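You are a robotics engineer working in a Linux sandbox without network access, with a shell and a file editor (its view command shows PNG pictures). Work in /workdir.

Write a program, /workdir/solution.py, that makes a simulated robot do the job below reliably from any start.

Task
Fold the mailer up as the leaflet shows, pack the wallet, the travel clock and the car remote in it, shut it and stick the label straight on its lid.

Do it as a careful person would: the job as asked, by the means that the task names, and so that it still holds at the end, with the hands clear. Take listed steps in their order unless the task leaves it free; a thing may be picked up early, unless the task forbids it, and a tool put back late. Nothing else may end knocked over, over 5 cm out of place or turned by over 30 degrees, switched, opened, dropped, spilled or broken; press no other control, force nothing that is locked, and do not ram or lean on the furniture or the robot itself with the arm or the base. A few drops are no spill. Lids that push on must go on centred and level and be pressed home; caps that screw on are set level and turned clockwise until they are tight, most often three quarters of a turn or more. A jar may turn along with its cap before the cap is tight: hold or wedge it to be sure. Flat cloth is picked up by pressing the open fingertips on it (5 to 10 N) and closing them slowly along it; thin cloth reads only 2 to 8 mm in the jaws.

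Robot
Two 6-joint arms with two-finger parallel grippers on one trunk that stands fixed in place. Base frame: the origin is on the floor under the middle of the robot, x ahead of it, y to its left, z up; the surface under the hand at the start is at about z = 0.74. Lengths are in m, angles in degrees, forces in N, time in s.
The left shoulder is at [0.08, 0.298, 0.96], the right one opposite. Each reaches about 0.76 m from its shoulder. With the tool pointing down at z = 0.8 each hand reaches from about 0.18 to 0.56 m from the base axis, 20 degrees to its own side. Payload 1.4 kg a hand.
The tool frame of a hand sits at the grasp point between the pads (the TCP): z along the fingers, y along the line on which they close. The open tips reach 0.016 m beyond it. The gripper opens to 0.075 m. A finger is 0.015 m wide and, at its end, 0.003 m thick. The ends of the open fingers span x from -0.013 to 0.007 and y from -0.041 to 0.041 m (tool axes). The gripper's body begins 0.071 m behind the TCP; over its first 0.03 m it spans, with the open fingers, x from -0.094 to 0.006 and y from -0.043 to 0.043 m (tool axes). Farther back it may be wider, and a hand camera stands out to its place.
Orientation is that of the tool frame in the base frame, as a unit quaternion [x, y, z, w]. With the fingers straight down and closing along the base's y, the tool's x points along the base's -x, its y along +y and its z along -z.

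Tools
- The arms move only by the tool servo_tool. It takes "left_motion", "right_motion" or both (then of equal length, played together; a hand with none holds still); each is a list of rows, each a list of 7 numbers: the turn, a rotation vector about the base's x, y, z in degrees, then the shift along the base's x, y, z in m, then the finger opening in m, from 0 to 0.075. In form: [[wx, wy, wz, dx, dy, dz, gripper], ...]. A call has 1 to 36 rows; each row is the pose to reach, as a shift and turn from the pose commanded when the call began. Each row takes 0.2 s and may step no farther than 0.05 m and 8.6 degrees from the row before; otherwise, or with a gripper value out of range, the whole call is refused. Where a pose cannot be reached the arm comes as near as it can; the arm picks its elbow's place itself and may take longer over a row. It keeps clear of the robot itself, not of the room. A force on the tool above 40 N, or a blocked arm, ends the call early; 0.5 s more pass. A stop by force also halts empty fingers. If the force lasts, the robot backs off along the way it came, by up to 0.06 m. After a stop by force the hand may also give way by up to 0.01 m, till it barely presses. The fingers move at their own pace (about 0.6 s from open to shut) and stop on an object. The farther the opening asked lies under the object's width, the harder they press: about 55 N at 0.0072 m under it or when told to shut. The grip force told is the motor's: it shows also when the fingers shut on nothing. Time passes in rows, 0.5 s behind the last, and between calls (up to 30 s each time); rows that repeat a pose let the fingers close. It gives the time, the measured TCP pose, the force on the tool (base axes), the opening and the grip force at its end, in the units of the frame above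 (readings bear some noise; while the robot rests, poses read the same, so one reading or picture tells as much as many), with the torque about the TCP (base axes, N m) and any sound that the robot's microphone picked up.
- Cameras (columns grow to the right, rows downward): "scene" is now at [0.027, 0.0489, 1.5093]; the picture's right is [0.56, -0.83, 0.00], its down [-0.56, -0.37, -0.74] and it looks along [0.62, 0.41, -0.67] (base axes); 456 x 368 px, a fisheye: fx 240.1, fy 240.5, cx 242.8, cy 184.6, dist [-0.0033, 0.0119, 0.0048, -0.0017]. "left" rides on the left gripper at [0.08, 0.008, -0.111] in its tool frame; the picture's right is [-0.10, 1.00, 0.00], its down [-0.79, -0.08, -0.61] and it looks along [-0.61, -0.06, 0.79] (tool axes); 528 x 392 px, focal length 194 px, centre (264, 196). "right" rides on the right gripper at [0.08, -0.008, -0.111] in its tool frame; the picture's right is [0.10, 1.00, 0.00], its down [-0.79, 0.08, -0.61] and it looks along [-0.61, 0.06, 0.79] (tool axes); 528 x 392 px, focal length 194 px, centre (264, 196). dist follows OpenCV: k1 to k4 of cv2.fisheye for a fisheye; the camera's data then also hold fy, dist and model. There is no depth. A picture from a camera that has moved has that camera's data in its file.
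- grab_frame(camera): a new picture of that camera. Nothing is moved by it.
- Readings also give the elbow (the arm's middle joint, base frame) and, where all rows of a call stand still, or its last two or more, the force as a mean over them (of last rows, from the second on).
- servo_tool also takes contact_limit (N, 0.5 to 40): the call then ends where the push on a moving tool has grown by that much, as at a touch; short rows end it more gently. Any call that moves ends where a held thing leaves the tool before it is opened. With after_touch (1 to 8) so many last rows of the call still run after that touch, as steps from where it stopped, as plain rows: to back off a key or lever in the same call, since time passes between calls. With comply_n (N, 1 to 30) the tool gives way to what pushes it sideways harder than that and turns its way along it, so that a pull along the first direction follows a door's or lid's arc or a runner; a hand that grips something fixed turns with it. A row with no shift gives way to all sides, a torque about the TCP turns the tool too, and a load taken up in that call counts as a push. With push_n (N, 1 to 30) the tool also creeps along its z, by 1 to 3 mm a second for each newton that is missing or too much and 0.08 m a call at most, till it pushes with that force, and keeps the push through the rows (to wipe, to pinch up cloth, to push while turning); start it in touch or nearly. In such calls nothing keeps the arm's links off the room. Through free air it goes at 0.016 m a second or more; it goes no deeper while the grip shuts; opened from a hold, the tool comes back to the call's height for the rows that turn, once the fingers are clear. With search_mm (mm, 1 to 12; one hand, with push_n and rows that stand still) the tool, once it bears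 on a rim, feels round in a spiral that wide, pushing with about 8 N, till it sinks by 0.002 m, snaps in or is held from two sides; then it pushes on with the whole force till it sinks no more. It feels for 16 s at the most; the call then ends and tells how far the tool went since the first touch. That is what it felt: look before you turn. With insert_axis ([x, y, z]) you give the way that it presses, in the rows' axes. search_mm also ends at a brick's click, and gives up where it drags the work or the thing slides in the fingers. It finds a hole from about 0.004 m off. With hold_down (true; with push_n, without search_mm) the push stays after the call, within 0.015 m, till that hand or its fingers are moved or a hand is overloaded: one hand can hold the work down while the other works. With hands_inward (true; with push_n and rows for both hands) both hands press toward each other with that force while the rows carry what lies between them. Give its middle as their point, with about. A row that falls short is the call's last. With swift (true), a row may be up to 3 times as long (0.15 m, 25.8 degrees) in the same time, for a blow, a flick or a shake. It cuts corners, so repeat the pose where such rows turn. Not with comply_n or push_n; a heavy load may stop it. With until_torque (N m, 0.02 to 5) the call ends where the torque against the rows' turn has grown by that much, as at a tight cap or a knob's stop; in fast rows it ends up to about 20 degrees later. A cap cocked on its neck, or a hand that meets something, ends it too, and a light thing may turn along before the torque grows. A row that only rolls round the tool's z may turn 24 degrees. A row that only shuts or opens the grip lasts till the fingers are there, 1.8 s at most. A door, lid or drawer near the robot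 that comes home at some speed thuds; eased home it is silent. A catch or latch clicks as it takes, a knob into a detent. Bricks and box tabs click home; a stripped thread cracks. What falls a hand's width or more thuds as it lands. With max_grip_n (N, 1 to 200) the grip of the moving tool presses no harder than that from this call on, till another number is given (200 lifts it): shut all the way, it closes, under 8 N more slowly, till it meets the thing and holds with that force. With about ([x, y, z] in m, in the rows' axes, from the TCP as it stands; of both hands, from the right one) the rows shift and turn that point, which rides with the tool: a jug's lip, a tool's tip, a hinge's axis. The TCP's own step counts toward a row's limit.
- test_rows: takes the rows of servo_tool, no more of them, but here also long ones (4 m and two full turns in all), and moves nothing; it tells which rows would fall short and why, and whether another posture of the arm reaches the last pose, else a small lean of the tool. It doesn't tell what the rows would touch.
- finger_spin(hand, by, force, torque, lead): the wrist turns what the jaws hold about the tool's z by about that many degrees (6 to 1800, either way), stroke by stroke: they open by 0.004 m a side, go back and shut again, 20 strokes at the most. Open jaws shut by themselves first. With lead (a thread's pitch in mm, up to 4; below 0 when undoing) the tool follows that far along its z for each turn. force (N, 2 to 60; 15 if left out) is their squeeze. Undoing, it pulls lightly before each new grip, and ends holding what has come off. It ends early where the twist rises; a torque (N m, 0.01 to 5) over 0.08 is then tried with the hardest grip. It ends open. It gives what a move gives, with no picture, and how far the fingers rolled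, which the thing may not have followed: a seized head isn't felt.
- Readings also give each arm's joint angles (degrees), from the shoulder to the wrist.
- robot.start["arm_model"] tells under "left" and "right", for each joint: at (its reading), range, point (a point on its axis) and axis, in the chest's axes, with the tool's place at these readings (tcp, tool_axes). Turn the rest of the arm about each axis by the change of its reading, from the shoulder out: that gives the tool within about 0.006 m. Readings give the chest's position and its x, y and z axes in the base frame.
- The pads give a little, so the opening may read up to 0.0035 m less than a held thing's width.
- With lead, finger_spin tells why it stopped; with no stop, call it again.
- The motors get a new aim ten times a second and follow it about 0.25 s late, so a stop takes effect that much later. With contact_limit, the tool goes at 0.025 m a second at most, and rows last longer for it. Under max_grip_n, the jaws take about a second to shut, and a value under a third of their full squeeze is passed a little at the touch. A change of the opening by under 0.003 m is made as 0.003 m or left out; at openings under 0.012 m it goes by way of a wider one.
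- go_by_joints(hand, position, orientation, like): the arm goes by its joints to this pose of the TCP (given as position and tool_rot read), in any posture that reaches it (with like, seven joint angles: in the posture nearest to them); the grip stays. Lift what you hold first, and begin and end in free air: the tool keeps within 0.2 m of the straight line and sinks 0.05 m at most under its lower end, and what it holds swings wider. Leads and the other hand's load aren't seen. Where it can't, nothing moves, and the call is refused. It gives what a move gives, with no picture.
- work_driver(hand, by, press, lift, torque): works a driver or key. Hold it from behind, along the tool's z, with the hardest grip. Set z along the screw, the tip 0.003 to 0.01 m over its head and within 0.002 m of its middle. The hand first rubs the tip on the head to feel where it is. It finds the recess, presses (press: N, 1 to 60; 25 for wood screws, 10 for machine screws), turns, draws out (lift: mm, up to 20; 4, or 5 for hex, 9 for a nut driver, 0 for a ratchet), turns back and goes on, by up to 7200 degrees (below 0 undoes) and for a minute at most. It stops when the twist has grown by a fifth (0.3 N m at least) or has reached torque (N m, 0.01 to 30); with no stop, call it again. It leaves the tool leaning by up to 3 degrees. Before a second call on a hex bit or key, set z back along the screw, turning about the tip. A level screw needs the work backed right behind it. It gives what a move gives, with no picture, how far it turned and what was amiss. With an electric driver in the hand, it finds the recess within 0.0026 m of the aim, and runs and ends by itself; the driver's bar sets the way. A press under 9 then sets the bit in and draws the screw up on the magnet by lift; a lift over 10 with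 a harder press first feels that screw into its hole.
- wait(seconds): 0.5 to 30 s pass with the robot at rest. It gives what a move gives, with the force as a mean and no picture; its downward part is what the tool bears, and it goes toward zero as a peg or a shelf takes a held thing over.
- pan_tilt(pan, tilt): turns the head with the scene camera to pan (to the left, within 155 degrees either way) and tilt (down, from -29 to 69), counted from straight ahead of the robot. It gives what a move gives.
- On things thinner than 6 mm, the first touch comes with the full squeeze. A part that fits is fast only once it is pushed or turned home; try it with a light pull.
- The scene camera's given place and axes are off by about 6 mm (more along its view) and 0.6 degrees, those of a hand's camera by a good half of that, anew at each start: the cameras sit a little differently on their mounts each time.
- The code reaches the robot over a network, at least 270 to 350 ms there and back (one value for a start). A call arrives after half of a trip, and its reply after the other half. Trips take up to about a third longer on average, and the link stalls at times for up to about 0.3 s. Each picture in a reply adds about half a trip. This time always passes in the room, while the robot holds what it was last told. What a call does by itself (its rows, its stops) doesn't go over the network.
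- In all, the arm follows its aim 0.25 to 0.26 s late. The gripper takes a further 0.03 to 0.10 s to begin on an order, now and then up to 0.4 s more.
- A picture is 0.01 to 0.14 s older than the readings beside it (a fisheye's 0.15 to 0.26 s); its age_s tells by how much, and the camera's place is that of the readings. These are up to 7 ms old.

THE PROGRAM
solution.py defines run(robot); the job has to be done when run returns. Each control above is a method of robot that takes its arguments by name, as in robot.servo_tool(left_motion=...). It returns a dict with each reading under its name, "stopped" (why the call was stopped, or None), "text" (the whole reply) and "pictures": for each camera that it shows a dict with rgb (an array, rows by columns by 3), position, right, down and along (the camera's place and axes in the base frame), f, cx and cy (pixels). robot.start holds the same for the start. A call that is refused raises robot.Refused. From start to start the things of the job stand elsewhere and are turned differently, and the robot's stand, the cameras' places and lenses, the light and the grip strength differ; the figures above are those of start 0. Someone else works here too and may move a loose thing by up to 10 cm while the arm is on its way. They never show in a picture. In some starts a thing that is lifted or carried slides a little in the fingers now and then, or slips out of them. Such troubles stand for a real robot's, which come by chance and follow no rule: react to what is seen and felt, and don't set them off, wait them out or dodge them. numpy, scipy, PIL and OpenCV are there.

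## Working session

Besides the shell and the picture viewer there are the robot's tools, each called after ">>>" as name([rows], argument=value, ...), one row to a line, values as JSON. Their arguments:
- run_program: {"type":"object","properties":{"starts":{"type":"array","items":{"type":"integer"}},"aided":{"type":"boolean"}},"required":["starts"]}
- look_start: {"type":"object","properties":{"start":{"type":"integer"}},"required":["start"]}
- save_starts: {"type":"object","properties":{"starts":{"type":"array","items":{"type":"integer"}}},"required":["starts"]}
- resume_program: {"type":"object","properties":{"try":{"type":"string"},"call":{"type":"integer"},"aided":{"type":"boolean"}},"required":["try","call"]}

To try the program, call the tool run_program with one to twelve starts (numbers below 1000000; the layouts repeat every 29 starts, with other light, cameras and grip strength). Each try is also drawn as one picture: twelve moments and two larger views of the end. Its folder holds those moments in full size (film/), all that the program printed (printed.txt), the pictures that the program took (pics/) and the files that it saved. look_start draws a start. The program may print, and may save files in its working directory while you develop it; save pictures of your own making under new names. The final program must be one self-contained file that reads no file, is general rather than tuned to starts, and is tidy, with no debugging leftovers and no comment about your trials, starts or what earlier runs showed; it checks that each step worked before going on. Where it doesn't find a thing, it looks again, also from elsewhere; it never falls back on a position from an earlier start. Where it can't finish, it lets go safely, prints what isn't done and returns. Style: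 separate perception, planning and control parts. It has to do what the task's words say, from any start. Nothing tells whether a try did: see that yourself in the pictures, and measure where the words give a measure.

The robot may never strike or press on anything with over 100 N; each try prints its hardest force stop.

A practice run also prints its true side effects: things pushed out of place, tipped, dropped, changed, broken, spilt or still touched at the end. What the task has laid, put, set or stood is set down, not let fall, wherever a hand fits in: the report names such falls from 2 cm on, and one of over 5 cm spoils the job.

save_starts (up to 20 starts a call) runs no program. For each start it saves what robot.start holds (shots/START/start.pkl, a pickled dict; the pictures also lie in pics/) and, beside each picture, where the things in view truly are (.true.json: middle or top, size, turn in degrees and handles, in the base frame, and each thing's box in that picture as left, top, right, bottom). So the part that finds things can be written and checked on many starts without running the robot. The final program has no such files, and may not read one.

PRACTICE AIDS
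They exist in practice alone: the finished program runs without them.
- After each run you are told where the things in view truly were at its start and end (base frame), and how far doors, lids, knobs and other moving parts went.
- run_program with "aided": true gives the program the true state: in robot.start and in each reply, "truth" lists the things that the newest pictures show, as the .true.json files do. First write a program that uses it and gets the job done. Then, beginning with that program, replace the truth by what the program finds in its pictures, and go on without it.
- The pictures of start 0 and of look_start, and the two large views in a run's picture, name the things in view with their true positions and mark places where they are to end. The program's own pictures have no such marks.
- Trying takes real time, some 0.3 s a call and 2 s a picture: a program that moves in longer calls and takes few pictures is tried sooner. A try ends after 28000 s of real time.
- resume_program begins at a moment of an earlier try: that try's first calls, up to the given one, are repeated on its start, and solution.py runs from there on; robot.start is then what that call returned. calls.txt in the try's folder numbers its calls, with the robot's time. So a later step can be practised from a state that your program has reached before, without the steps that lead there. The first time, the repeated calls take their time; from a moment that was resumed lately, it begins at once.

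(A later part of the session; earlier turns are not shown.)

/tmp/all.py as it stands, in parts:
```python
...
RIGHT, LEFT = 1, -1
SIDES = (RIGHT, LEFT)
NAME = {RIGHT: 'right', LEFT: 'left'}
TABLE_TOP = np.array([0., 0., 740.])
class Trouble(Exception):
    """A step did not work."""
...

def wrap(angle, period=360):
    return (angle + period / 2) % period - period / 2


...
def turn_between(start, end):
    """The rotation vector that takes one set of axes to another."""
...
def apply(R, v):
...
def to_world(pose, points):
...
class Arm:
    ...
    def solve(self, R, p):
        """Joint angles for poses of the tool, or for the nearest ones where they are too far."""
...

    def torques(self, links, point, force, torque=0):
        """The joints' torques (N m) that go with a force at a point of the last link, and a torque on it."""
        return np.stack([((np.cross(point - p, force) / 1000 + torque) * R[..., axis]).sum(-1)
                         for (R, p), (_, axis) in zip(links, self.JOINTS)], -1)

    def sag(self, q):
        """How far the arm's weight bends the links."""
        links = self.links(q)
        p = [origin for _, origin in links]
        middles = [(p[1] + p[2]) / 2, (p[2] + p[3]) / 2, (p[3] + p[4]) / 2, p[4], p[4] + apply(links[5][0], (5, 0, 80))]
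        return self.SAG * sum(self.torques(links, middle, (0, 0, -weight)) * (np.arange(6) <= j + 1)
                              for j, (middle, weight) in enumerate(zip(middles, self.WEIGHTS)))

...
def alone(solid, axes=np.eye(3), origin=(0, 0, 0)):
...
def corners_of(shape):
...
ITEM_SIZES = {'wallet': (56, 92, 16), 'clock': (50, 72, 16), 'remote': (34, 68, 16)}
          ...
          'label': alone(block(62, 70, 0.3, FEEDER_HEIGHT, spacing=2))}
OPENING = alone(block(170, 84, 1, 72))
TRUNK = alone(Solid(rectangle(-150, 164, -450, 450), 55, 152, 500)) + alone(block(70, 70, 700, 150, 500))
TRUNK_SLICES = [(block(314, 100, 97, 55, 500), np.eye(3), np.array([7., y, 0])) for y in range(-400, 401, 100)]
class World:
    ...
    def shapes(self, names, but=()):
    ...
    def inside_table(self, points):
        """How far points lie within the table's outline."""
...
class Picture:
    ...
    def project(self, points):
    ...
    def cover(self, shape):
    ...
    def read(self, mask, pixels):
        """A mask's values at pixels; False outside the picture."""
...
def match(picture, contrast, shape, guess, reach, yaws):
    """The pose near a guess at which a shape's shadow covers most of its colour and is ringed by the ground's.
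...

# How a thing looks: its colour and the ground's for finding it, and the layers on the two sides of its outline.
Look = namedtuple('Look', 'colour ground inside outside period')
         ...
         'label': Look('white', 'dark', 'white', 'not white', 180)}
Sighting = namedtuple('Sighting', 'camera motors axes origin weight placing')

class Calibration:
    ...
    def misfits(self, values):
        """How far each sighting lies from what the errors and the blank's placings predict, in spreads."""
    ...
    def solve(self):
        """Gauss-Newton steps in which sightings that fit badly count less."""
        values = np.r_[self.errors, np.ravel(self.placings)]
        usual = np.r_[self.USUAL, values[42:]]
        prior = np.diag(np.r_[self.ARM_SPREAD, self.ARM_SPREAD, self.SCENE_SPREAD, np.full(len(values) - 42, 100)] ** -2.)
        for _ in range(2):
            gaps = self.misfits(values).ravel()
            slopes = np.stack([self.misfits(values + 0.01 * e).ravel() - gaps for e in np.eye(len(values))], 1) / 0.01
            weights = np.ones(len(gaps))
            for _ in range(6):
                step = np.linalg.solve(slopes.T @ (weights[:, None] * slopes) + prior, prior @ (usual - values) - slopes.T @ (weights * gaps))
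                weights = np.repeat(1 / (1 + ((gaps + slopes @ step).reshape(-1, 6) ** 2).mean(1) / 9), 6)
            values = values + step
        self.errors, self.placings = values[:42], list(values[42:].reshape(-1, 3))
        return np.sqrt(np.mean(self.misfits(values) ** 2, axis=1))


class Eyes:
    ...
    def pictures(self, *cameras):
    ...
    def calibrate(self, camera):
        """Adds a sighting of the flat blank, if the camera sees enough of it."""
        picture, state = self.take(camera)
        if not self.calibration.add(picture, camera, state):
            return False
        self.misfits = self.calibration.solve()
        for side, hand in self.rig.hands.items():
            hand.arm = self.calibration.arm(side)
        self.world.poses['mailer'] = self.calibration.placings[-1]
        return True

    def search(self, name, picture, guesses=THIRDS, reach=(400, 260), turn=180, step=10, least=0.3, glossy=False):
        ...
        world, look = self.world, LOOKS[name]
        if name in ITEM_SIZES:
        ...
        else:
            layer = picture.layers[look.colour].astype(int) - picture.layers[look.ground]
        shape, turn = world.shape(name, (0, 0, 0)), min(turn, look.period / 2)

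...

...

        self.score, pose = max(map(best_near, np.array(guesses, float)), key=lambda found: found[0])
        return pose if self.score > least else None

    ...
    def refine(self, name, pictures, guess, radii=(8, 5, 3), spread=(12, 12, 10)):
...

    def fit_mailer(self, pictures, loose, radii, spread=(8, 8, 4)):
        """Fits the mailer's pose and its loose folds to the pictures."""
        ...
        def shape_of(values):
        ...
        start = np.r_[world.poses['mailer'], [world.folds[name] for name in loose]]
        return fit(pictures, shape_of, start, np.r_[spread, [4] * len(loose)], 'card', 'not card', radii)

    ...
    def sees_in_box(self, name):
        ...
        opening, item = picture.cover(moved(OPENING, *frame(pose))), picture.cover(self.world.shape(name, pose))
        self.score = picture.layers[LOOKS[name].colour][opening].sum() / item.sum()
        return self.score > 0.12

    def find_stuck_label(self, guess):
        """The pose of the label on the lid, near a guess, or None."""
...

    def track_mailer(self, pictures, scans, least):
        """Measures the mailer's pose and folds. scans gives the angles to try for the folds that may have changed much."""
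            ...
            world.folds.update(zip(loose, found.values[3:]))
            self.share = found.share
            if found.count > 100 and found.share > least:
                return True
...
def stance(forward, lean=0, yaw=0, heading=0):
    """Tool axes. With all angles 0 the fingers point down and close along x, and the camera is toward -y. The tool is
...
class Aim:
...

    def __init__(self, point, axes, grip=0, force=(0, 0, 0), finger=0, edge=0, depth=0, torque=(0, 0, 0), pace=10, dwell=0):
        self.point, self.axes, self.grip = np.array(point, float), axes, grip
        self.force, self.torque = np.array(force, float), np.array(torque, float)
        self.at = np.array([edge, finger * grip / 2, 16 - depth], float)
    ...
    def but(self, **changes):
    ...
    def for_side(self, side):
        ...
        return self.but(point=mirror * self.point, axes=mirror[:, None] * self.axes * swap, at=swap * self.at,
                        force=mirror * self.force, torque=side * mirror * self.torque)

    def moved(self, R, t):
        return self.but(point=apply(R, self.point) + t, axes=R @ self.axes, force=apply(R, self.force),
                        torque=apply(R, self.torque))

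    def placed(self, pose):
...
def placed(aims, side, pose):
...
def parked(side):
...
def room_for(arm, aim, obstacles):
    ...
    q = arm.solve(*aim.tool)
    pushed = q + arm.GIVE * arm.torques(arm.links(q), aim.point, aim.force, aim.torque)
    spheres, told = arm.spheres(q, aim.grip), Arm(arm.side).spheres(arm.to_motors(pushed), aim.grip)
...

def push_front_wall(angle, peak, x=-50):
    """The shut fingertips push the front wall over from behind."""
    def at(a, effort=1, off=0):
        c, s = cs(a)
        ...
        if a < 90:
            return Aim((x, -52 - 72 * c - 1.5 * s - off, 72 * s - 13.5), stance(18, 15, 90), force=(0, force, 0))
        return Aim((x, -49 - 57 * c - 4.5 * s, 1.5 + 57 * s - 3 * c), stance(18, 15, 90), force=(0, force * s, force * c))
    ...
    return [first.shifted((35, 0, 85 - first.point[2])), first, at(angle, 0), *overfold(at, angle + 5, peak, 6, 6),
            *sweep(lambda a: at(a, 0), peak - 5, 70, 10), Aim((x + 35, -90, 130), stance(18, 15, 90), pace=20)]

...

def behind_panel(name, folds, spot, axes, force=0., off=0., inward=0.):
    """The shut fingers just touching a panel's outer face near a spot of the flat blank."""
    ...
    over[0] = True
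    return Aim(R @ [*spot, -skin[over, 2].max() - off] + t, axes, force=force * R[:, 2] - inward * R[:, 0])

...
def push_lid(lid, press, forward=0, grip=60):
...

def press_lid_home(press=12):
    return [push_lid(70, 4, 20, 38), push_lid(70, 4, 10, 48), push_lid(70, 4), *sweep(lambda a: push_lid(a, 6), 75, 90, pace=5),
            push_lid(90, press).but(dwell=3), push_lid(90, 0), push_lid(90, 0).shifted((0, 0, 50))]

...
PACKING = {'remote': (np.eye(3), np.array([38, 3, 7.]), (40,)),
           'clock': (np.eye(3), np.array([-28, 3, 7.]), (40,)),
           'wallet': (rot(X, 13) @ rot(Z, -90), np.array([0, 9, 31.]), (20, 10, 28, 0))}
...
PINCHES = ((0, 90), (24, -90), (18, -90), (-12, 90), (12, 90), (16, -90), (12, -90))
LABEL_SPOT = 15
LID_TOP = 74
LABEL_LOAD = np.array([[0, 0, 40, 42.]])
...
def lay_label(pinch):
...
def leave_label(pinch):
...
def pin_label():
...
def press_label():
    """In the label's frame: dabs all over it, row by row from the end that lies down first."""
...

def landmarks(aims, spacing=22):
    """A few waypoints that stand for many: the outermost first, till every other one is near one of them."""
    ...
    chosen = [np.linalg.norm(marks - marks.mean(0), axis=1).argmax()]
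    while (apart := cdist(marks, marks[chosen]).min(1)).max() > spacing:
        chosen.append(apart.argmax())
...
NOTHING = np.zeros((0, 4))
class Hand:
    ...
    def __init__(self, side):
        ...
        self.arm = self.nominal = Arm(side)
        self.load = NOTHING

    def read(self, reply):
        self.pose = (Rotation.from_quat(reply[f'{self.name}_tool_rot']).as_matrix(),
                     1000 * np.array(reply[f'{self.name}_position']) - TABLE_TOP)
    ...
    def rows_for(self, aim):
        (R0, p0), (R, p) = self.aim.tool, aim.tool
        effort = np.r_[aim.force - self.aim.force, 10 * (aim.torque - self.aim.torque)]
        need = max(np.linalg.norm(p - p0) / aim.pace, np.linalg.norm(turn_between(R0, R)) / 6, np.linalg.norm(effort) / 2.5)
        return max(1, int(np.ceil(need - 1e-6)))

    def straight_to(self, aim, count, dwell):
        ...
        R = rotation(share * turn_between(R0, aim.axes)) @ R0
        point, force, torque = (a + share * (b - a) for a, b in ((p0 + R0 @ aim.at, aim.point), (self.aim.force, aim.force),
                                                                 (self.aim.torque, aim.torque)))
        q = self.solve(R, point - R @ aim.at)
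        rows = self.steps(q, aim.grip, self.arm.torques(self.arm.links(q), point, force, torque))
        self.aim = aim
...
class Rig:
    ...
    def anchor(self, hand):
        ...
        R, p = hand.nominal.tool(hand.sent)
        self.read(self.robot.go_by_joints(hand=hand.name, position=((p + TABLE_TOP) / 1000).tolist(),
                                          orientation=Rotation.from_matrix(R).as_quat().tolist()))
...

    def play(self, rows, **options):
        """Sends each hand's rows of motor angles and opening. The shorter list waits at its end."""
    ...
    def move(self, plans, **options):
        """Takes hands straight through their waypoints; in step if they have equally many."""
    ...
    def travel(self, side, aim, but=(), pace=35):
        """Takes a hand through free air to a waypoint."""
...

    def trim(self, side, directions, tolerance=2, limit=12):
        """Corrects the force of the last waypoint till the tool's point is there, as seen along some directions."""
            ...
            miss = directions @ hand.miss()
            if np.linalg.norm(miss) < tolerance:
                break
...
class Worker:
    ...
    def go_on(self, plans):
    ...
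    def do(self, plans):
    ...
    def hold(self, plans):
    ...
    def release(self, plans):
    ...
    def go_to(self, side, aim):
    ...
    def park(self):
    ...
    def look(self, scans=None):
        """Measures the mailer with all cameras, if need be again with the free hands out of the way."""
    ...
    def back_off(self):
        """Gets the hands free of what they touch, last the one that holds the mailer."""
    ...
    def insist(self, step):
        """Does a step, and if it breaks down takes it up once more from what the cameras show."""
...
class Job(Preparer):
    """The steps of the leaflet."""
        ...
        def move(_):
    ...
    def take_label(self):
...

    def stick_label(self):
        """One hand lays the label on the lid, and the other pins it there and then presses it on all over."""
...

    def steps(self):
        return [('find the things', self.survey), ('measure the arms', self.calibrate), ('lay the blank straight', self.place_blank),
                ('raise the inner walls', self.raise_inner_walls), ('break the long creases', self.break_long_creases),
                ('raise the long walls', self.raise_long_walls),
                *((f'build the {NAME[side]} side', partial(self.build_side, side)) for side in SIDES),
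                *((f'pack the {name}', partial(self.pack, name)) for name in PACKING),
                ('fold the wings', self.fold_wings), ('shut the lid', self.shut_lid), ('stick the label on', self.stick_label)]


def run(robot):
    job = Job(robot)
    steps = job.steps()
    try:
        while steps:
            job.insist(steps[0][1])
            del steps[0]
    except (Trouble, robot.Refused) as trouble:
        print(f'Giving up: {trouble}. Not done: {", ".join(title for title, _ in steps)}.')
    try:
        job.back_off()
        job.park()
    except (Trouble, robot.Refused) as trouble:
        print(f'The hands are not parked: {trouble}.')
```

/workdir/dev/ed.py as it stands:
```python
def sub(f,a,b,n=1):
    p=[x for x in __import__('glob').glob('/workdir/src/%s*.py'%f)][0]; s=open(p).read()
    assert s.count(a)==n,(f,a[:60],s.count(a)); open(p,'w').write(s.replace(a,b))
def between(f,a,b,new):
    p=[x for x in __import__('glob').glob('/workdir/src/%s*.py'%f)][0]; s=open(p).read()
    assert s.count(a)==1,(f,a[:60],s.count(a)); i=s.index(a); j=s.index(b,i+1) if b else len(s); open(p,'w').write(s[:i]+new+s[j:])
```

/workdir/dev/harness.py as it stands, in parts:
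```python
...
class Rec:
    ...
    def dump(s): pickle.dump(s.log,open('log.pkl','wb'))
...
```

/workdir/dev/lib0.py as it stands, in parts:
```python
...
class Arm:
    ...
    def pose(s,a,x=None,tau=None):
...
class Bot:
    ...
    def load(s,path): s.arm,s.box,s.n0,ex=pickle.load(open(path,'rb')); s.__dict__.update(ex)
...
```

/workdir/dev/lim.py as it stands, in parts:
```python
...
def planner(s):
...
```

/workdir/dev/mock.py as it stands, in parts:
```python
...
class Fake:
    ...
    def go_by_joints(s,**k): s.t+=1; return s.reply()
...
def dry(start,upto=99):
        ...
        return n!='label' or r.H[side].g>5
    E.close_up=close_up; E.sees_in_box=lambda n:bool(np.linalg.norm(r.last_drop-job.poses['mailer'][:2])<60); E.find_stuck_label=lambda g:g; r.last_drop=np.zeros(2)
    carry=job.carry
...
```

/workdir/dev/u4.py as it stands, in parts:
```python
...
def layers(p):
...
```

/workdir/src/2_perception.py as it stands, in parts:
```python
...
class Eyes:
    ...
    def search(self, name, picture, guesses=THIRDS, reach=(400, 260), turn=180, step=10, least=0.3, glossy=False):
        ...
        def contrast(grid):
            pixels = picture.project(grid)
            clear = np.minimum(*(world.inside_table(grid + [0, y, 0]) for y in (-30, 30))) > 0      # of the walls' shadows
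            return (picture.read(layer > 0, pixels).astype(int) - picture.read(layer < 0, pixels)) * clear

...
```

View /workdir/runs/126_start61/film.png

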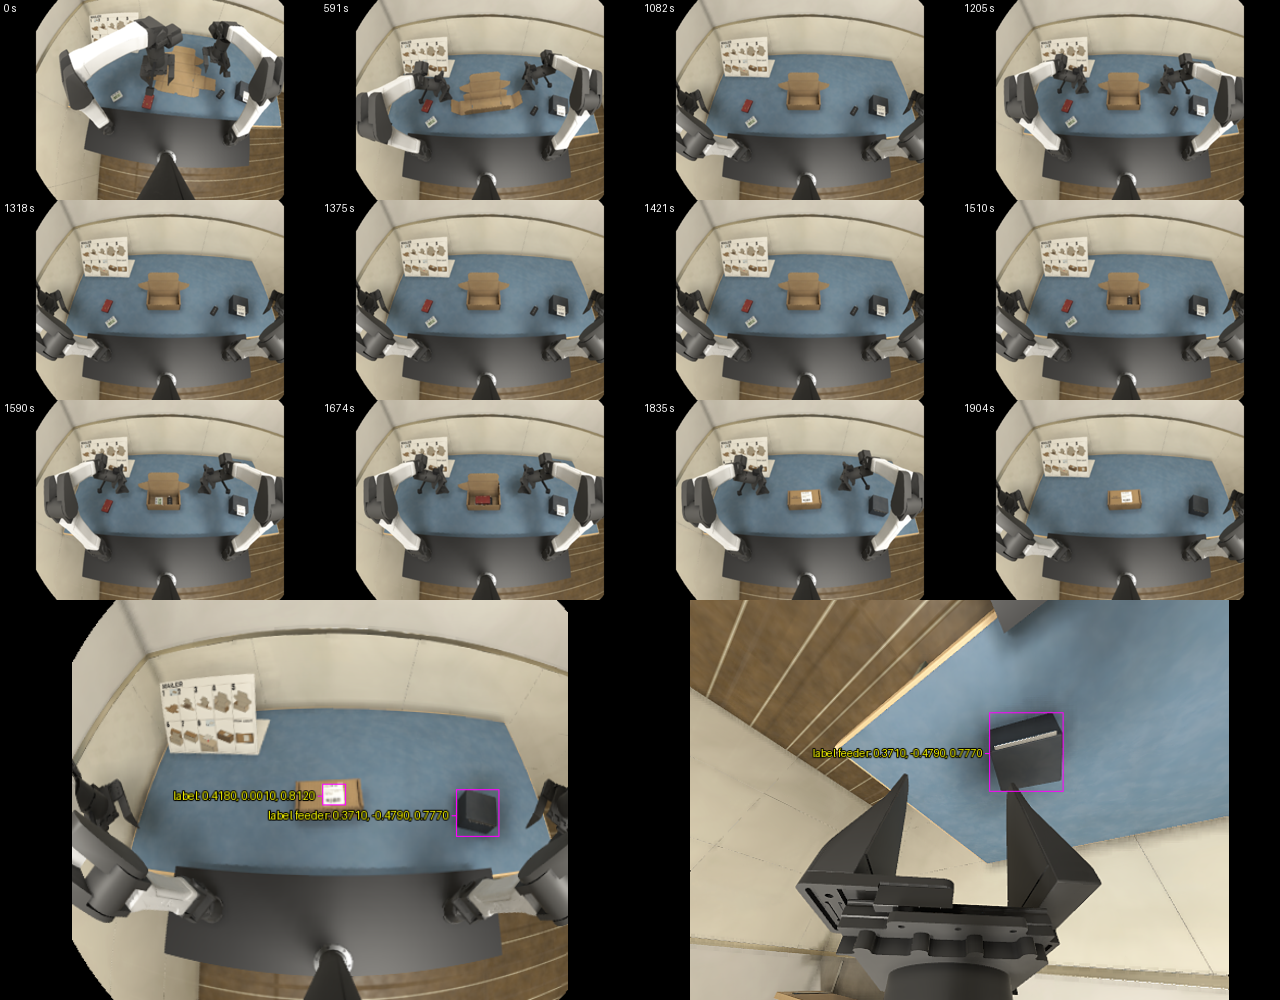

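```bash
cd /workdir; cat > /tmp/e.py <<'E'
exec(open('/workdir/dev/ed.py').read())
# --- model
sub(1,'''def wrap(angle, period=360):
    return (angle + period / 2) % period - period / 2''','''def wrap(angle):
    return (angle + 180) % 360 - 180''')
between(1,"    def torques(self","    def sag(",'''    def torques(self, links, point, force):
        """The joints' torques (N m) that go with a force at a point of the last link."""
        return np.stack([(np.cross(point - p, force) / 1000 * R[..., axis]).sum(-1)
                         for (R, p), (_, axis) in zip(links, self.JOINTS)], -1)

''')
# --- perception
between(2,"# How a thing looks","Sighting =",'''# How a thing looks: the layer of its colour, those on the two sides of its outline and the turn that it survives.
Look = namedtuple('Look', 'colour inside outside period')
LOOKS = {'mailer': Look('card', 'card', 'table', 360),
         'wallet': Look('red', 'thing', 'ground', 180),
         'clock': Look('pale', 'thing', 'ground', 180),
         'remote': Look('dark', 'thing', 'ground', 180),
         'label': Look('white', 'white', 'not white', 180)}
GROUNDS = {'mailer': 'table', 'label': 'dark'}      # an item may lie on anything
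''')
sub(2,"picture.layers[look.ground]","picture.layers[GROUNDS[name]]")
sub(2,'''        self.errors, self.placings = values[:42], list(values[42:].reshape(-1, 3))
        return np.sqrt(np.mean(self.misfits(values) ** 2, axis=1))''','''        self.errors, self.placings = values[:42], list(values[42:].reshape(-1, 3))''')
sub(2,"self.misfits = self.calibration.solve()","self.calibration.solve()")
sub(2,'''        self.score, pose = max(map(best_near, np.array(guesses, float)), key=lambda found: found[0])
        return pose if self.score > least else None''','''        score, pose = max(map(best_near, np.array(guesses, float)), key=lambda found: found[0])
        return pose if score > least else None''')
sub(2,'''        self.score = picture.layers[LOOKS[name].colour][opening].sum() / item.sum()
        return self.score > 0.12''','''        return picture.layers[LOOKS[name].colour][opening].sum() > 0.12 * item.sum()''')
sub(2,"            self.share = found.share\n","")
sub(2,"def fit_mailer(self, pictures, loose, radii, spread=(8, 8, 4)):","def fit_mailer(self, pictures, loose, radii):")
sub(2,"np.r_[spread, [4] * len(loose)]","np.r_[8, 8, 4, [4] * len(loose)]")
between(2,"    def find_stuck_label","    def track_mailer",'''    def find_stuck_label(self, pictures):
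        """The pose of the label on the lid, or None."""
        box = self.world.poses['mailer']
        guess = np.r_[to_world(box, [LABEL_SPOT, 0, 0])[:2], box[2]]
        found = self.refine('label', pictures, self.refine('label', pictures[:1], guess).values, (5, 3))
        return found.values if found.count > 40 and found.share > 0.5 else None

''')
# --- planning
sub(3,"depth=0, torque=(0, 0, 0), pace=10","depth=0, pace=10")
sub(3,"self.force, self.torque = np.array(force, float), np.array(torque, float)","self.force = np.array(force, float)")
sub(3,"force=mirror * self.force, torque=side * mirror * self.torque)","force=mirror * self.force)")
sub(3,''', force=apply(R, self.force),
                        torque=apply(R, self.torque))''',", force=apply(R, self.force))")
sub(3,"aim.point, aim.force, aim.torque)","aim.point, aim.force)")
sub(3,'''def push_front_wall(angle, peak, x=-50):
    """The shut fingertips push the front wall over from behind."""
''','''def push_front_wall(angle, peak):
    """The shut fingertips push the front wall over from behind."""
    x, axes = -50, stance(18, 15, 90)

''')
sub(3,"stance(18, 15, 90), force","axes, force",2)
sub(3,"stance(18, 15, 90), pace=20","axes, pace=20")
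sub(3,"force=0., off=0., inward=0.):","force, off):")
sub(3,"force=force * R[:, 2] - inward * R[:, 0])","force=force * R[:, 2])")
sub(3,"def press_lid_home(press=12):","def press_lid_home():")
sub(3,"push_lid(90, press).but(dwell=3)","push_lid(90, 12).but(dwell=3)")
sub(3,"def landmarks(aims, spacing=22):","def landmarks(aims):")
sub(3,".max() > spacing:",".max() > 22:")
sub(3,'''LABEL_SPOT = 15
''','')
sub(1,"OPENING = alone(","LABEL_SPOT = 15                             # how far to the right of the lid's middle the label goes\nOPENING = alone(")
# --- control
between(4,"        effort = np.r_","        return max(1,",'''        need = max(np.linalg.norm(p - p0) / aim.pace, np.linalg.norm(turn_between(R0, R)) / 6,
                   np.linalg.norm(aim.force - self.aim.force) / 2.5)
''')
between(4,"        point, force, torque =","        q = self.solve(R, point",'''        point, force = (a + share * (b - a) for a, b in ((p0 + R0 @ aim.at, aim.point), (self.aim.force, aim.force)))
''')
sub(4,"point, force, torque))","point, force))")
sub(4,"def trim(self, side, directions, tolerance=2, limit=12):","def trim(self, side, directions, limit=12):")
sub(4,"< tolerance:","< 2:")
between(4,"        self.read(self.robot.go_by_joints","    def play(",'''        with contextlib.suppress(self.robot.Refused):
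            self.read(self.robot.go_by_joints(hand=hand.name, position=((p + TABLE_TOP) / 1000).tolist(),
                                              orientation=Rotation.from_matrix(R).as_quat().tolist()))
            hand.adrift = False

''')
sub(4,"        self.load = NOTHING\n\n    def read(self, reply):\n        self.pose","        self.load = NOTHING                 # spheres in the tool's frame that cover what it carries\n        self.adrift = True                  # whether the commanded pose is only roughly known, as after a stop\n\n    def read(self, reply):\n        self.pose")
# --- job
between(5,"    def stick_label(self):","    def steps(self):",'''    def lay_label(self):
        """One hand lays the label on the lid, and the other pins it there while the first lets go."""
        self.take_label()
        self.do({RIGHT: lay_label(self.planner.pinch)})
        self.hands[RIGHT].load = NOTHING
        self.hold({LEFT: pin_label()})
        self.go_on({RIGHT: leave_label(self.planner.pinch)})
        self.release({LEFT: pin_label()})
        self.look()

    def locate_stuck_label(self):
        for where in (self.planner.watch_point, parked):
            for side in SIDES:
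                self.go_to(side, where(side))
            label = self.eyes.find_stuck_label(self.eyes.pictures('scene', *SIDES))
            if label is not None:
                return label
        raise Trouble('the label is not on the lid')

    def press_label_on(self):
        aims = placed(press_label(), LEFT, self.locate_stuck_label())
        self.go_to(RIGHT, parked(RIGHT))
        self.rig.travel(LEFT, aims[0])
        self.rig.move({LEFT: aims})

    def inspect(self):
        self.look({'lid': range(0, 94, 3)})
        skew = wrap(self.locate_stuck_label()[2] - self.poses['mailer'][2])
        if self.folds['lid'] < 80 or abs(skew) > 6:
            raise Trouble(f'the lid stands at {self.folds["lid"]:.0f} degrees and the label is {skew:.0f} degrees askew')
        print(f'The mailer is packed and shut. Its label lies within {np.ceil(abs(skew)):.0f} degrees of straight.')

''')
between(5,"    def steps(self):",None,'''    def steps(self):
        return [('find the things', self.survey),
                ('measure the arms', self.calibrate),
                ('lay the blank straight', self.place_blank),
                ('raise the inner walls', self.raise_inner_walls),
                ('break the long creases', self.break_long_creases),
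                ('raise the long walls', self.raise_long_walls),
                *((f'build the {NAME[side]} side', partial(self.build_side, side)) for side in SIDES),
                *((f'pack the {name}', partial(self.pack, name)) for name in PACKING),
                ('fold the wings', self.fold_wings),
                ('shut the lid', self.shut_lid),
                ('lay the label on the lid', self.lay_label),
                ('press the label on', self.press_label_on),
                ('see that the lid is shut and the label straight', self.inspect)]


def run(robot):
    job = Job(robot)
    steps = job.steps()
    try:
        while steps:
            job.insist(steps[0][1])
            del steps[0]
    except Exception as trouble:            # whatever it is, the hands have to let go
        print(f'Giving up: {trouble}. Not done: {", ".join(title for title, _ in steps)}.')
    try:
        job.back_off()
        job.park()
    except (Trouble, robot.Refused) as trouble:
        print(f'The hands are not parked: {trouble}.')
''')
E
python /tmp/e.py; cat src/[0-9]*.py > /tmp/all.py; python -m py_compile /tmp/all.py; for f in src/1*.py src/2*.py; do awk -v f=$(basename $f | cut -c1) 'length>120{print f":"NR":"$0}' $f; done
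```

```text
1:334:        walls = [(wall, np.eye(3), np.array([x, y, 0.])) for x, y in ((far + 1020, 0), (0, left + 1020), (0, right - 1020))]
2:117:        seen = self.read(self.layers['ground'], pixels - 4 * normals) & self.read(self.layers['ground'], pixels + 4 * normals)
2:141:    _, patches, stats, _ = cv2.connectedComponentsWithStats(cv2.morphologyEx(np.uint8(mask), cv2.MORPH_OPEN, np.ones((width, width))))
2:191:            best = scores[cell], np.array([*(guess[:2] + shift * (1 - corners_of(shape)[:, 2].mean() / picture.origin[2])), yaw])
2:204:        nudged = [[np.array(column) for column in list(zip(*shape_of(values + nudge * e)))[1:]] for e in np.eye(len(start))]
2:211:            shifts = [((picture.project(apply(R[owners], local) + t[owners]) - pixels) * normals).sum(1) for R, t in nudged]
2:299:        prior = np.diag(np.r_[self.ARM_SPREAD, self.ARM_SPREAD, self.SCENE_SPREAD, np.full(len(values) - 42, 100)] ** -2.)
2:305:                step = np.linalg.solve(slopes.T @ (weights[:, None] * slopes) + prior, prior @ (usual - values) - slopes.T @ (weights * gaps))
2:352:        """The coarse pose of a thing near one of some guesses, or None. An item taken for glossy may have any colour."""
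2:355:            others = world.shapes(('feeder', 'label', *(ITEM_SIZES if glossy else ())), but=(name,)) + world.leaflet + TRUNK_SLICES
2:363:            clear = np.minimum(*(world.inside_table(grid + [0, y, 0]) for y in (-30, 30))) > 0      # of the walls' shadows
2:367:            _, pose = match(picture, contrast, shape, guess, np.array(reach), guess[2] + np.arange(-turn, turn + 1, step))
2:395:                              for p, w, size in zip(pictures, worth, sizes)) - 0.5 * abs(angle - self.world.folds[name]))
2:451:        """Measures the mailer's pose and folds. scans gives the angles to try for the folds that may have changed much."""
```

```bash
cd /workdir; cat > /tmp/e.py <<'E'
exec(open('/workdir/dev/ed.py').read())
sub(1,"""        walls = [(wall, np.eye(3), np.array([x, y, 0.])) for x, y in ((far + 1020, 0), (0, left + 1020), (0, right - 1020))]
""","""        walls = [(wall, np.eye(3), np.array([x, y, 0.]))
                 for x, y in ((far + 1020, 0), (0, left + 1020), (0, right - 1020))]
""")
sub(2,"seen = self.read(self.layers['ground'], pixels - 4 * normals) & self.read(self.layers['ground'], pixels + 4 * normals)","seen = np.all([self.read(self.layers['ground'], pixels + off * normals) for off in (-4, 4)], axis=0)")
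sub(2,"    _, patches, stats, _ = cv2.connectedComponentsWithStats(cv2.morphologyEx(np.uint8(mask), cv2.MORPH_OPEN, np.ones((width, width))))",
"""    wide = cv2.morphologyEx(np.uint8(mask), cv2.MORPH_OPEN, np.ones((width, width)))
    _, patches, stats, _ = cv2.connectedComponentsWithStats(wide)""")
sub(2,"            best = scores[cell], np.array([*(guess[:2] + shift * (1 - corners_of(shape)[:, 2].mean() / picture.origin[2])), yaw])",
"""            shift *= 1 - corners_of(shape)[:, 2].mean() / picture.origin[2]     # a shadow moves farther than its thing
            best = scores[cell], np.r_[guess[:2] + shift, yaw]""")
sub(2,"        nudged = [[np.array(column) for column in list(zip(*shape_of(values + nudge * e)))[1:]] for e in np.eye(len(start))]",
"""        nudged = [[np.array(column) for column in list(zip(*shape_of(values + step)))[1:]]
                  for step in nudge * np.eye(len(start))]""")
sub(2,"            shifts = [((picture.project(apply(R[owners], local) + t[owners]) - pixels) * normals).sum(1) for R, t in nudged]",
"""            shifts = [((picture.project(apply(R[owners], local) + t[owners]) - pixels) * normals).sum(1)
                      for R, t in nudged]""")
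sub(2,"        prior = np.diag(np.r_[self.ARM_SPREAD, self.ARM_SPREAD, self.SCENE_SPREAD, np.full(len(values) - 42, 100)] ** -2.)",
"""        spreads = np.r_[self.ARM_SPREAD, self.ARM_SPREAD, self.SCENE_SPREAD, np.full(len(values) - 42, 100)]
        prior = np.diag(spreads ** -2)""")
sub(2,"                step = np.linalg.solve(slopes.T @ (weights[:, None] * slopes) + prior, prior @ (usual - values) - slopes.T @ (weights * gaps))",
"""                step = np.linalg.solve(slopes.T @ (weights[:, None] * slopes) + prior,
                                       prior @ (usual - values) - slopes.T @ (weights * gaps))""")
sub(2,"The coarse pose of a thing near one of some guesses, or None. An item taken for glossy may have any colour.","The coarse pose of a thing near one of some guesses, or None. A glossy item may show any colour.")
sub(2,"""            others = world.shapes(('feeder', 'label', *(ITEM_SIZES if glossy else ())), but=(name,)) + world.leaflet + TRUNK_SLICES
            layer = np.where(picture.layers['thing' if glossy else look.colour] & ~picture.cover(others), 1, -1)""",
"""            others = world.shapes(('feeder', 'label', *(ITEM_SIZES if glossy else ())), but=(name,))
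            taken = picture.cover(others + world.leaflet + TRUNK_SLICES)
            layer = np.where(picture.layers['thing' if glossy else look.colour] & ~taken, 1, -1)""")
sub(2,"""            pixels = picture.project(grid)
            clear = np.minimum(*(world.inside_table(grid + [0, y, 0]) for y in (-30, 30))) > 0      # of the walls' shadows
""",'''            """Nothing counts off the table or along its ends, where the walls cast shadows."""
            pixels = picture.project(grid)
            clear = np.minimum(*(world.inside_table(grid + [0, y, 0]) for y in (-30, 30))) > 0
''')
sub(2,"""            _, pose = match(picture, contrast, shape, guess, np.array(reach), guess[2] + np.arange(-turn, turn + 1, step))
            return match(picture, contrast, shape, pose, np.array([40, 40]), pose[2] + step * np.arange(-1, 1.1, 0.25))""",
"""            _, pose = match(picture, contrast, shape, guess, reach, guess[2] + np.arange(-turn, turn + 1, step))
            return match(picture, contrast, shape, pose, (40, 40), pose[2] + step * np.arange(-1, 1.1, 0.25))""")
sub(2,"""                              for p, w, size in zip(pictures, worth, sizes)) - 0.5 * abs(angle - self.world.folds[name]))
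        self.world.folds[name] = float(angles[int(np.argmax(scores))])""",
"""                              for p, w, size in zip(pictures, worth, sizes)))
        changes = np.abs(np.array(angles) - self.world.folds[name])
        self.world.folds[name] = float(angles[int(np.argmax(scores - 0.5 * changes))])""")
sub(2,"Measures the mailer's pose and folds. scans gives the angles to try for the folds that may have changed much.","Measures the mailer's pose and folds. scans gives the angles to try for folds that may have changed much.")
E
python /tmp/e.py; for f in src/[345]*.py; do awk -v f=$(basename $f | cut -c1) 'length>120{print f":"NR":"$0}' $f; done
```

```text
3:93:    """The room (mm) that waypoints leave to the obstacles and the ends of the joints, and the motors' aim to the trunk."""
3:152:        samples = hand.q + share * (goal - hand.q) + random.normal(0, scatter, (400, 6)) * random.uniform(0.3, 1.3, (400, 1))
3:166:    aims = [Aim(point + [0, 0, BOARD], stance(ramp(x, [230, 450, 620], [-10, 10, 40]), 18 * side, side * ramp(x, [230, 330], [50, 0]), -90),
3:169:    return [down.shifted((0, 0, 40)), down, *aims, aims[-1].shifted(8 * ways[-1], dwell=2), up.but(force=aims[0].force), up,
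3:207:    return [on_inner_wall(steep, grip=50, radius=110), on_inner_wall(steep, grip=50, dwell=2), on_inner_wall(steep, dwell=4),
3:208:            *sweep(lambda a: on_inner_wall(a, press=2), steep + 2, upright), on_inner_wall(upright, press=press, dwell=1)]
3:227:    return [at(0, 0), *sweep(lambda t: at(t, 5), peak / 16, peak, dwell=3), *sweep(lambda t: at(t, 2), peak * 15 / 16, 0)]
3:255:        return Aim(np.array([x, 49 + 192 * c, 1.5 + 192 * s]) - gap * normal, np.stack([np.cross(closing, along), closing, along], 1),
3:266:        return Aim((38 + up / 2, -49 - (32 + up) * c - out * s, 1.5 + (32 + up) * s - out * c), rot(X, 90 - a) @ stance(0, 28, 90),
3:277:    return np.concatenate([np.stack([x, k * thickness, -depth], 1) for x in (front, back, (front + back) / 2) for k in (1, -1)])
3:297:    return [at(0, up=100, off=15), at(0, off=12), *overfold(at, 5, peak, 5), *sweep(lambda a: at(a, 0), peak - 8, 70, 10),
3:305:        return behind_panel('right back ear', {'back': 90, 'right back ear': a}, (128, 94), stance(0, lean, yaw, heading),
3:309:    return [at(0, off=14).drawn_back(50), at(0, off=14).but(dwell=1), *overfold(at, 5, peak, 5), *back, back[-1].drawn_back(80)]
3:325:        return Aim((98 + 77 * c + radius * c2, 0, 2 + 77 * s + radius * s2), rot(Y, 90 - outer - fold) @ stance(35), grip,
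3:331:            *sweep(lambda a: at(a, ramp(a, [35, 65], [50, 35])), 65, 35), at(35, 50, 30, dwell=3), at(35, 50, 30, radius=110, pace=20)]
3:355:            *sweep(lambda a: vee(a, ramp(a, [45, 65], [105, 98]), ramp(a, [45, 70], [66, 55]), 2), 50, 90, pace=5, dwell=2),
3:356:            *sweep(lambda f: vee(90, f, ramp(f, [100, 165], [55, 29]), 1), 105, 165, pace=4, dwell=3), on_roll(88, 16, dwell=3)]
3:364:    """The jaws, all but shut on the roll, keep the tabs over their slots while the palm presses; then they let it slide."""
3:365:    return [on_roll(73, 14, 9), on_roll(73, gap, 9, dwell=4), on_roll(73, gap, press, dwell=6), on_roll(73, 14, press, dwell=6)]
3:369:    return [on_roll(73, 26, 12, dwell=1), on_roll(78, 26, dwell=1), on_roll(90, 26), on_roll(170, 26, pace=20).shifted((0, -28, 0))]
3:374:    return Aim((45 + up, 49 - (32 + up) * s, 167.5 + (32 + up) * c), rot(X, angle) @ stance(0, 50, 90), grip, (0, 0, -press), **timing)
3:392:        return behind_panel(wing, {'back': 90, wing: a}, (87 + out, 120 + up), axes, effort * ramp(a, [0, 15, 160], [0, 3.5, 3]), off)
3:394:    return [Aim((210, 70, 170), stance(0, 45, 30, -25)), at(0, 0, 90, off=20).but(pace=20), at(0, 0, off=12).but(pace=20),
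3:406:    return [on_wing(angle, 25).drawn_back(90, dwell=0, pace=20), on_wing(angle, 25), on_wing(angle), on_wing(78, press=2)]
3:417:    return [*sweep(lambda a: on_tuck(0, 6, angle=a), 0, 70, pace=8, dwell=2), *sweep(lambda a: on_tuck(0, angle=a), 65, 45, pace=8),
3:418:            on_tuck(30, angle=45, dwell=2), on_tuck(30, up=55, angle=45, pace=20), on_tuck(75, up=55, angle=20, pace=20)]
3:436:    return across_lid(point, ramp(angle, [60, 115], [0, -8]), 75, (-0.8 * force * c, -force * s), lean=ramp(angle, [35, 100], [52, 48]))
3:440:    return [push_tuck(15, 0, 20, 85).but(pace=20), push_tuck(38, 0, 15).but(pace=20, dwell=2), *sweep(push_tuck, 40, 140, pace=8, dwell=3),
3:449:    return across_lid(on_flap, bearing(*across), np.hypot(*across) + wider, (0.3 * push, -push - ramp(lid, [0, 20], [0, 4])),
3:462:    return [push_lid(70, 4, 20, 38), push_lid(70, 4, 10, 48), push_lid(70, 4), *sweep(lambda a: push_lid(a, 6), 75, 90, pace=5),
3:469:            for point, angles in (((200, 15, 165), (18, 45, 62)), ((210, -40, 190), (30, 35, 45)), ((180, 30, 210), (10, 30, 80)))]
3:483:    return Aim((0, 0.3 * forward, ramp(forward, [-24, -6, 12, 40], [9, 5.5, 5.5, 8.5])), stance(forward), min(ITEM_SIZES[name][0] + 24, 75))
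3:489:    middles = np.array([(x * (width / 2 - 10), y * (length / 2 - 10), height / 2) for x in (-1, 0, 1) for y in (-1, -1 / 3, 1 / 3, 1)])
3:525:    """In the label's frame: the lower finger goes under its free end, and the jaws shut on that and lift it off the feeder."""
3:530:            at(-24, -6, 20, dwell=2), at(-21, 1, 12, dwell=2), at(-20, 5, dwell=3), at(-16, 25, pace=3), at(-16, 40, pace=3),
3:546:    return [at(-9, 160), at(-9, 120, dwell=2), at(-9, 106, pace=3), at(-14, 96, pace=3), at(-18, 86, pace=3), at(-19, 80, pace=3, dwell=1)]
3:609:              'walls': stage({**raised, 'front': 30, 'back': 25}, base, by([RIGHT], hold_inner_wall(47, ANCHORED, 12)) + by(SIDES, hold)
3:612:        stages[NAME[side]] = stage({**raised, 'front': 80, 'back': 80}, base, front + by([-side], hold_tuck(78, 5, 9)) + by(
3:613:            [side], fold_back_ear(150), fold_front_ear(145), push_lid_back(87, 5), hoist_side(47), roll_side(), press_roll(33, 9), leave_roll()))
3:614:    packing = [(side, aim) for name, side in zip(PACKING, (RIGHT, LEFT, LEFT)) for aim in put_in_box(name, PACKING[name][2][0])]
3:616:    stages['shut'] = stage(BOXED, base, by(SIDES, hold_tuck(87, -2), fold_wing(160)) + by([LEFT], hold_wing(87), pin_label()) + front
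3:617:                           + by([RIGHT], crease_tuck(), fold_tuck(), lower_lid(), press_lid_home(), lay_label(pinch), leave_label(pinch)))
3:646:        self.pinch = max(PINCHES, key=lambda pinch: min(self.room(RIGHT, placed(peel_label(pinch), RIGHT, label), others), 11))
3:684:        """The waypoints by which two fingertips take the blank along as much of a route as they can, and its pose then."""
3:689:            choices = [drag(side, to_world(route, self.HUB + radius * side * across)[:, 0]) for radius in (120, 100, 80)]
3:717:        """The nearest pose, out of the way if it can be, at which a grasp can set an item down and it can be taken to be packed."""
3:720:                          for x in range(220, 600, 25) for y in -side * np.arange(100, 700, 25) for twist in (0, -30, 30)])
3:722:        again = [aim for twist in (-14, 14) for aim in take_up(grasp(name, PACKING[name][2][0]).placed(poses + [0, 0, twist]))]
3:741:                  for lead, yaw, swing in itertools.product((15, 0, 30, -15, 42, -28, 52, 58, 62), (0, -90, 90), (0, -12, -24))]
3:744:        for margin, distance, swerve in itertools.product((10, -20), range(70, 350, 35), (0, -12, 12, -25, 25, -50, 50, -90, 90, 180)):
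3:787:        return next((aim for aim in placed(watch_points(), side, pose) if self.room(side, [aim], obstacles) > 12), parked(side))
4:138:        tracks = {side: np.array([[*self.hands[side].sent, r[0][6]], *r] + [r[-1]] * (count - len(r))) for side, r in rows.items()}
4:157:            motions[f'{hand.name}_motion'] = np.hstack([turn_between(R0, R), (p - p0) / 1000, track[:, 6:].clip(0, 75) / 1000]).tolist()
4:211:        route = arm_route(hand, hand.solve(*aim.tool), max(aim.grip, hand.width), self.world.obstacles(but), self.hands[-side])
5:80:            if hand.adrift or len(hand.load) or min(clearance(middles, radii, self.world.obstacles()), (middles[:, 2] - radii).min()) < 10:
5:137:        """Finds a thing in the picture, or else in new ones with the head turned. One that has got hidden is not lost."""
5:192:            if not self.eyes.close_up(name, side) or np.linalg.norm(pose_change(planned, self.poses[name]) * [1, 1, 2]) > 35:
5:252:                self.attempt(self.put_aside, name, self.planner.work_space(self.planner.stages, self.planner.blank_route()))
5:266:        self.until(lambda: self.planner.is_placed('prise'), stroke, self.look, 'the blank does not get to its place', 12)
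5:377:        self.crease(part(side, 'front ear'), 60, lambda count: self.held(side, fold_front_ear(143 + 3 * count)), range(0, 104, 6))
5:411:        self.folds.update({name: 90 for name in (outer, top, inner, part(side, 'front ear'), part(side, 'back ear'))}, front=88, back=87)
5:441:            self.crease(part(side, 'wing'), 76, lambda n: self.under_tuck(side, fold_wing(151 + 4 * n)), range(0, 110, 4))
5:503:            raise Trouble(f'the lid stands at {self.folds["lid"]:.0f} degrees and the label is {skew:.0f} degrees askew')
```

```bash
cd /workdir/dev; cat > same.py <<'E'
import mock,sys,pickle,numpy as np
rows=[]; S=mock.Fake.servo_tool
def f(s,**k): rows.append(np.concatenate([np.ravel(v) for n,v in sorted(k.items())])); return S(s,**k)
mock.Fake.servo_tool=f
for s in (12,1): mock.dry(s)
if sys.argv[1]=='save': pickle.dump(rows,open('/tmp/rows.pkl','wb'))
else:
    old=pickle.load(open('/tmp/rows.pkl','rb')); print(len(old),len(rows),max(np.abs(a-b).max() if a.shape==b.shape else 99 for a,b in zip(old,rows)))
E
sed -i "s/E.find_stuck_label=lambda g:g/E.find_stuck_label=lambda p:np.r_[to_world(job.poses['mailer'],[15,0,0])[:2],job.poses['mailer'][2]]/" mock.py; NOISE=1 python same.py save | cut -c1-250
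```

```text
The mailer is packed and shut. Its label lies within 0 degrees of straight.
12 8/0 84/1 216/25 316/0 465/1 533/0 751/2 933/3 1009/1 1056/2 1103/2 1213/1 1285/0 1331/1 1389/0 1399/0 calls 316 raki clo>[501. 626.] raki rem>[ 428. -296.] wal>[501. 525.] drag rem>[432.  -3.] clo>[432.  63.] wal>[425.  29.]
    (0, 90) {'prise': (395, 35, -98), 'front': (395, 35, -98), 'back': (395, 35, -98), 'walls': (395, 95, -90), 'right': (380, 75, -82), 'left': (380, -5, -98), 'pack': (425, 35, -90), 'shut': (410, 15, -90)} {'lay the blank :F5r': -2, 'lay the label
The mailer is packed and shut. Its label lies within 0 degrees of straight.
1 11/0 94/1 163/12 262/0 385/1 452/0 669/2 850/4 968/4 1054/4 1095/1 1206/1 1278/0 1325/1 1383/0 1393/0 calls 314 wal>[349. 379.] clo>[500. 379.] drag rem>[ 445. -275.] rem>[432.  -3.] clo>[522. 377.] clo>[432.  63.] wal>[425.  29.]
    (0, 90) {'right': (380, 35, -82), 'left': (380, -5, -98), 'pack': (425, 35, -90), 'shut': (410, 15, -90)} {'find the thing:F3l': -88, 'measure the ar:F3l': -89, 'lay the blank :F3l': -88, 'raise the inne:F3l': -88, 'break the long:F3l': -88, 'bui
```

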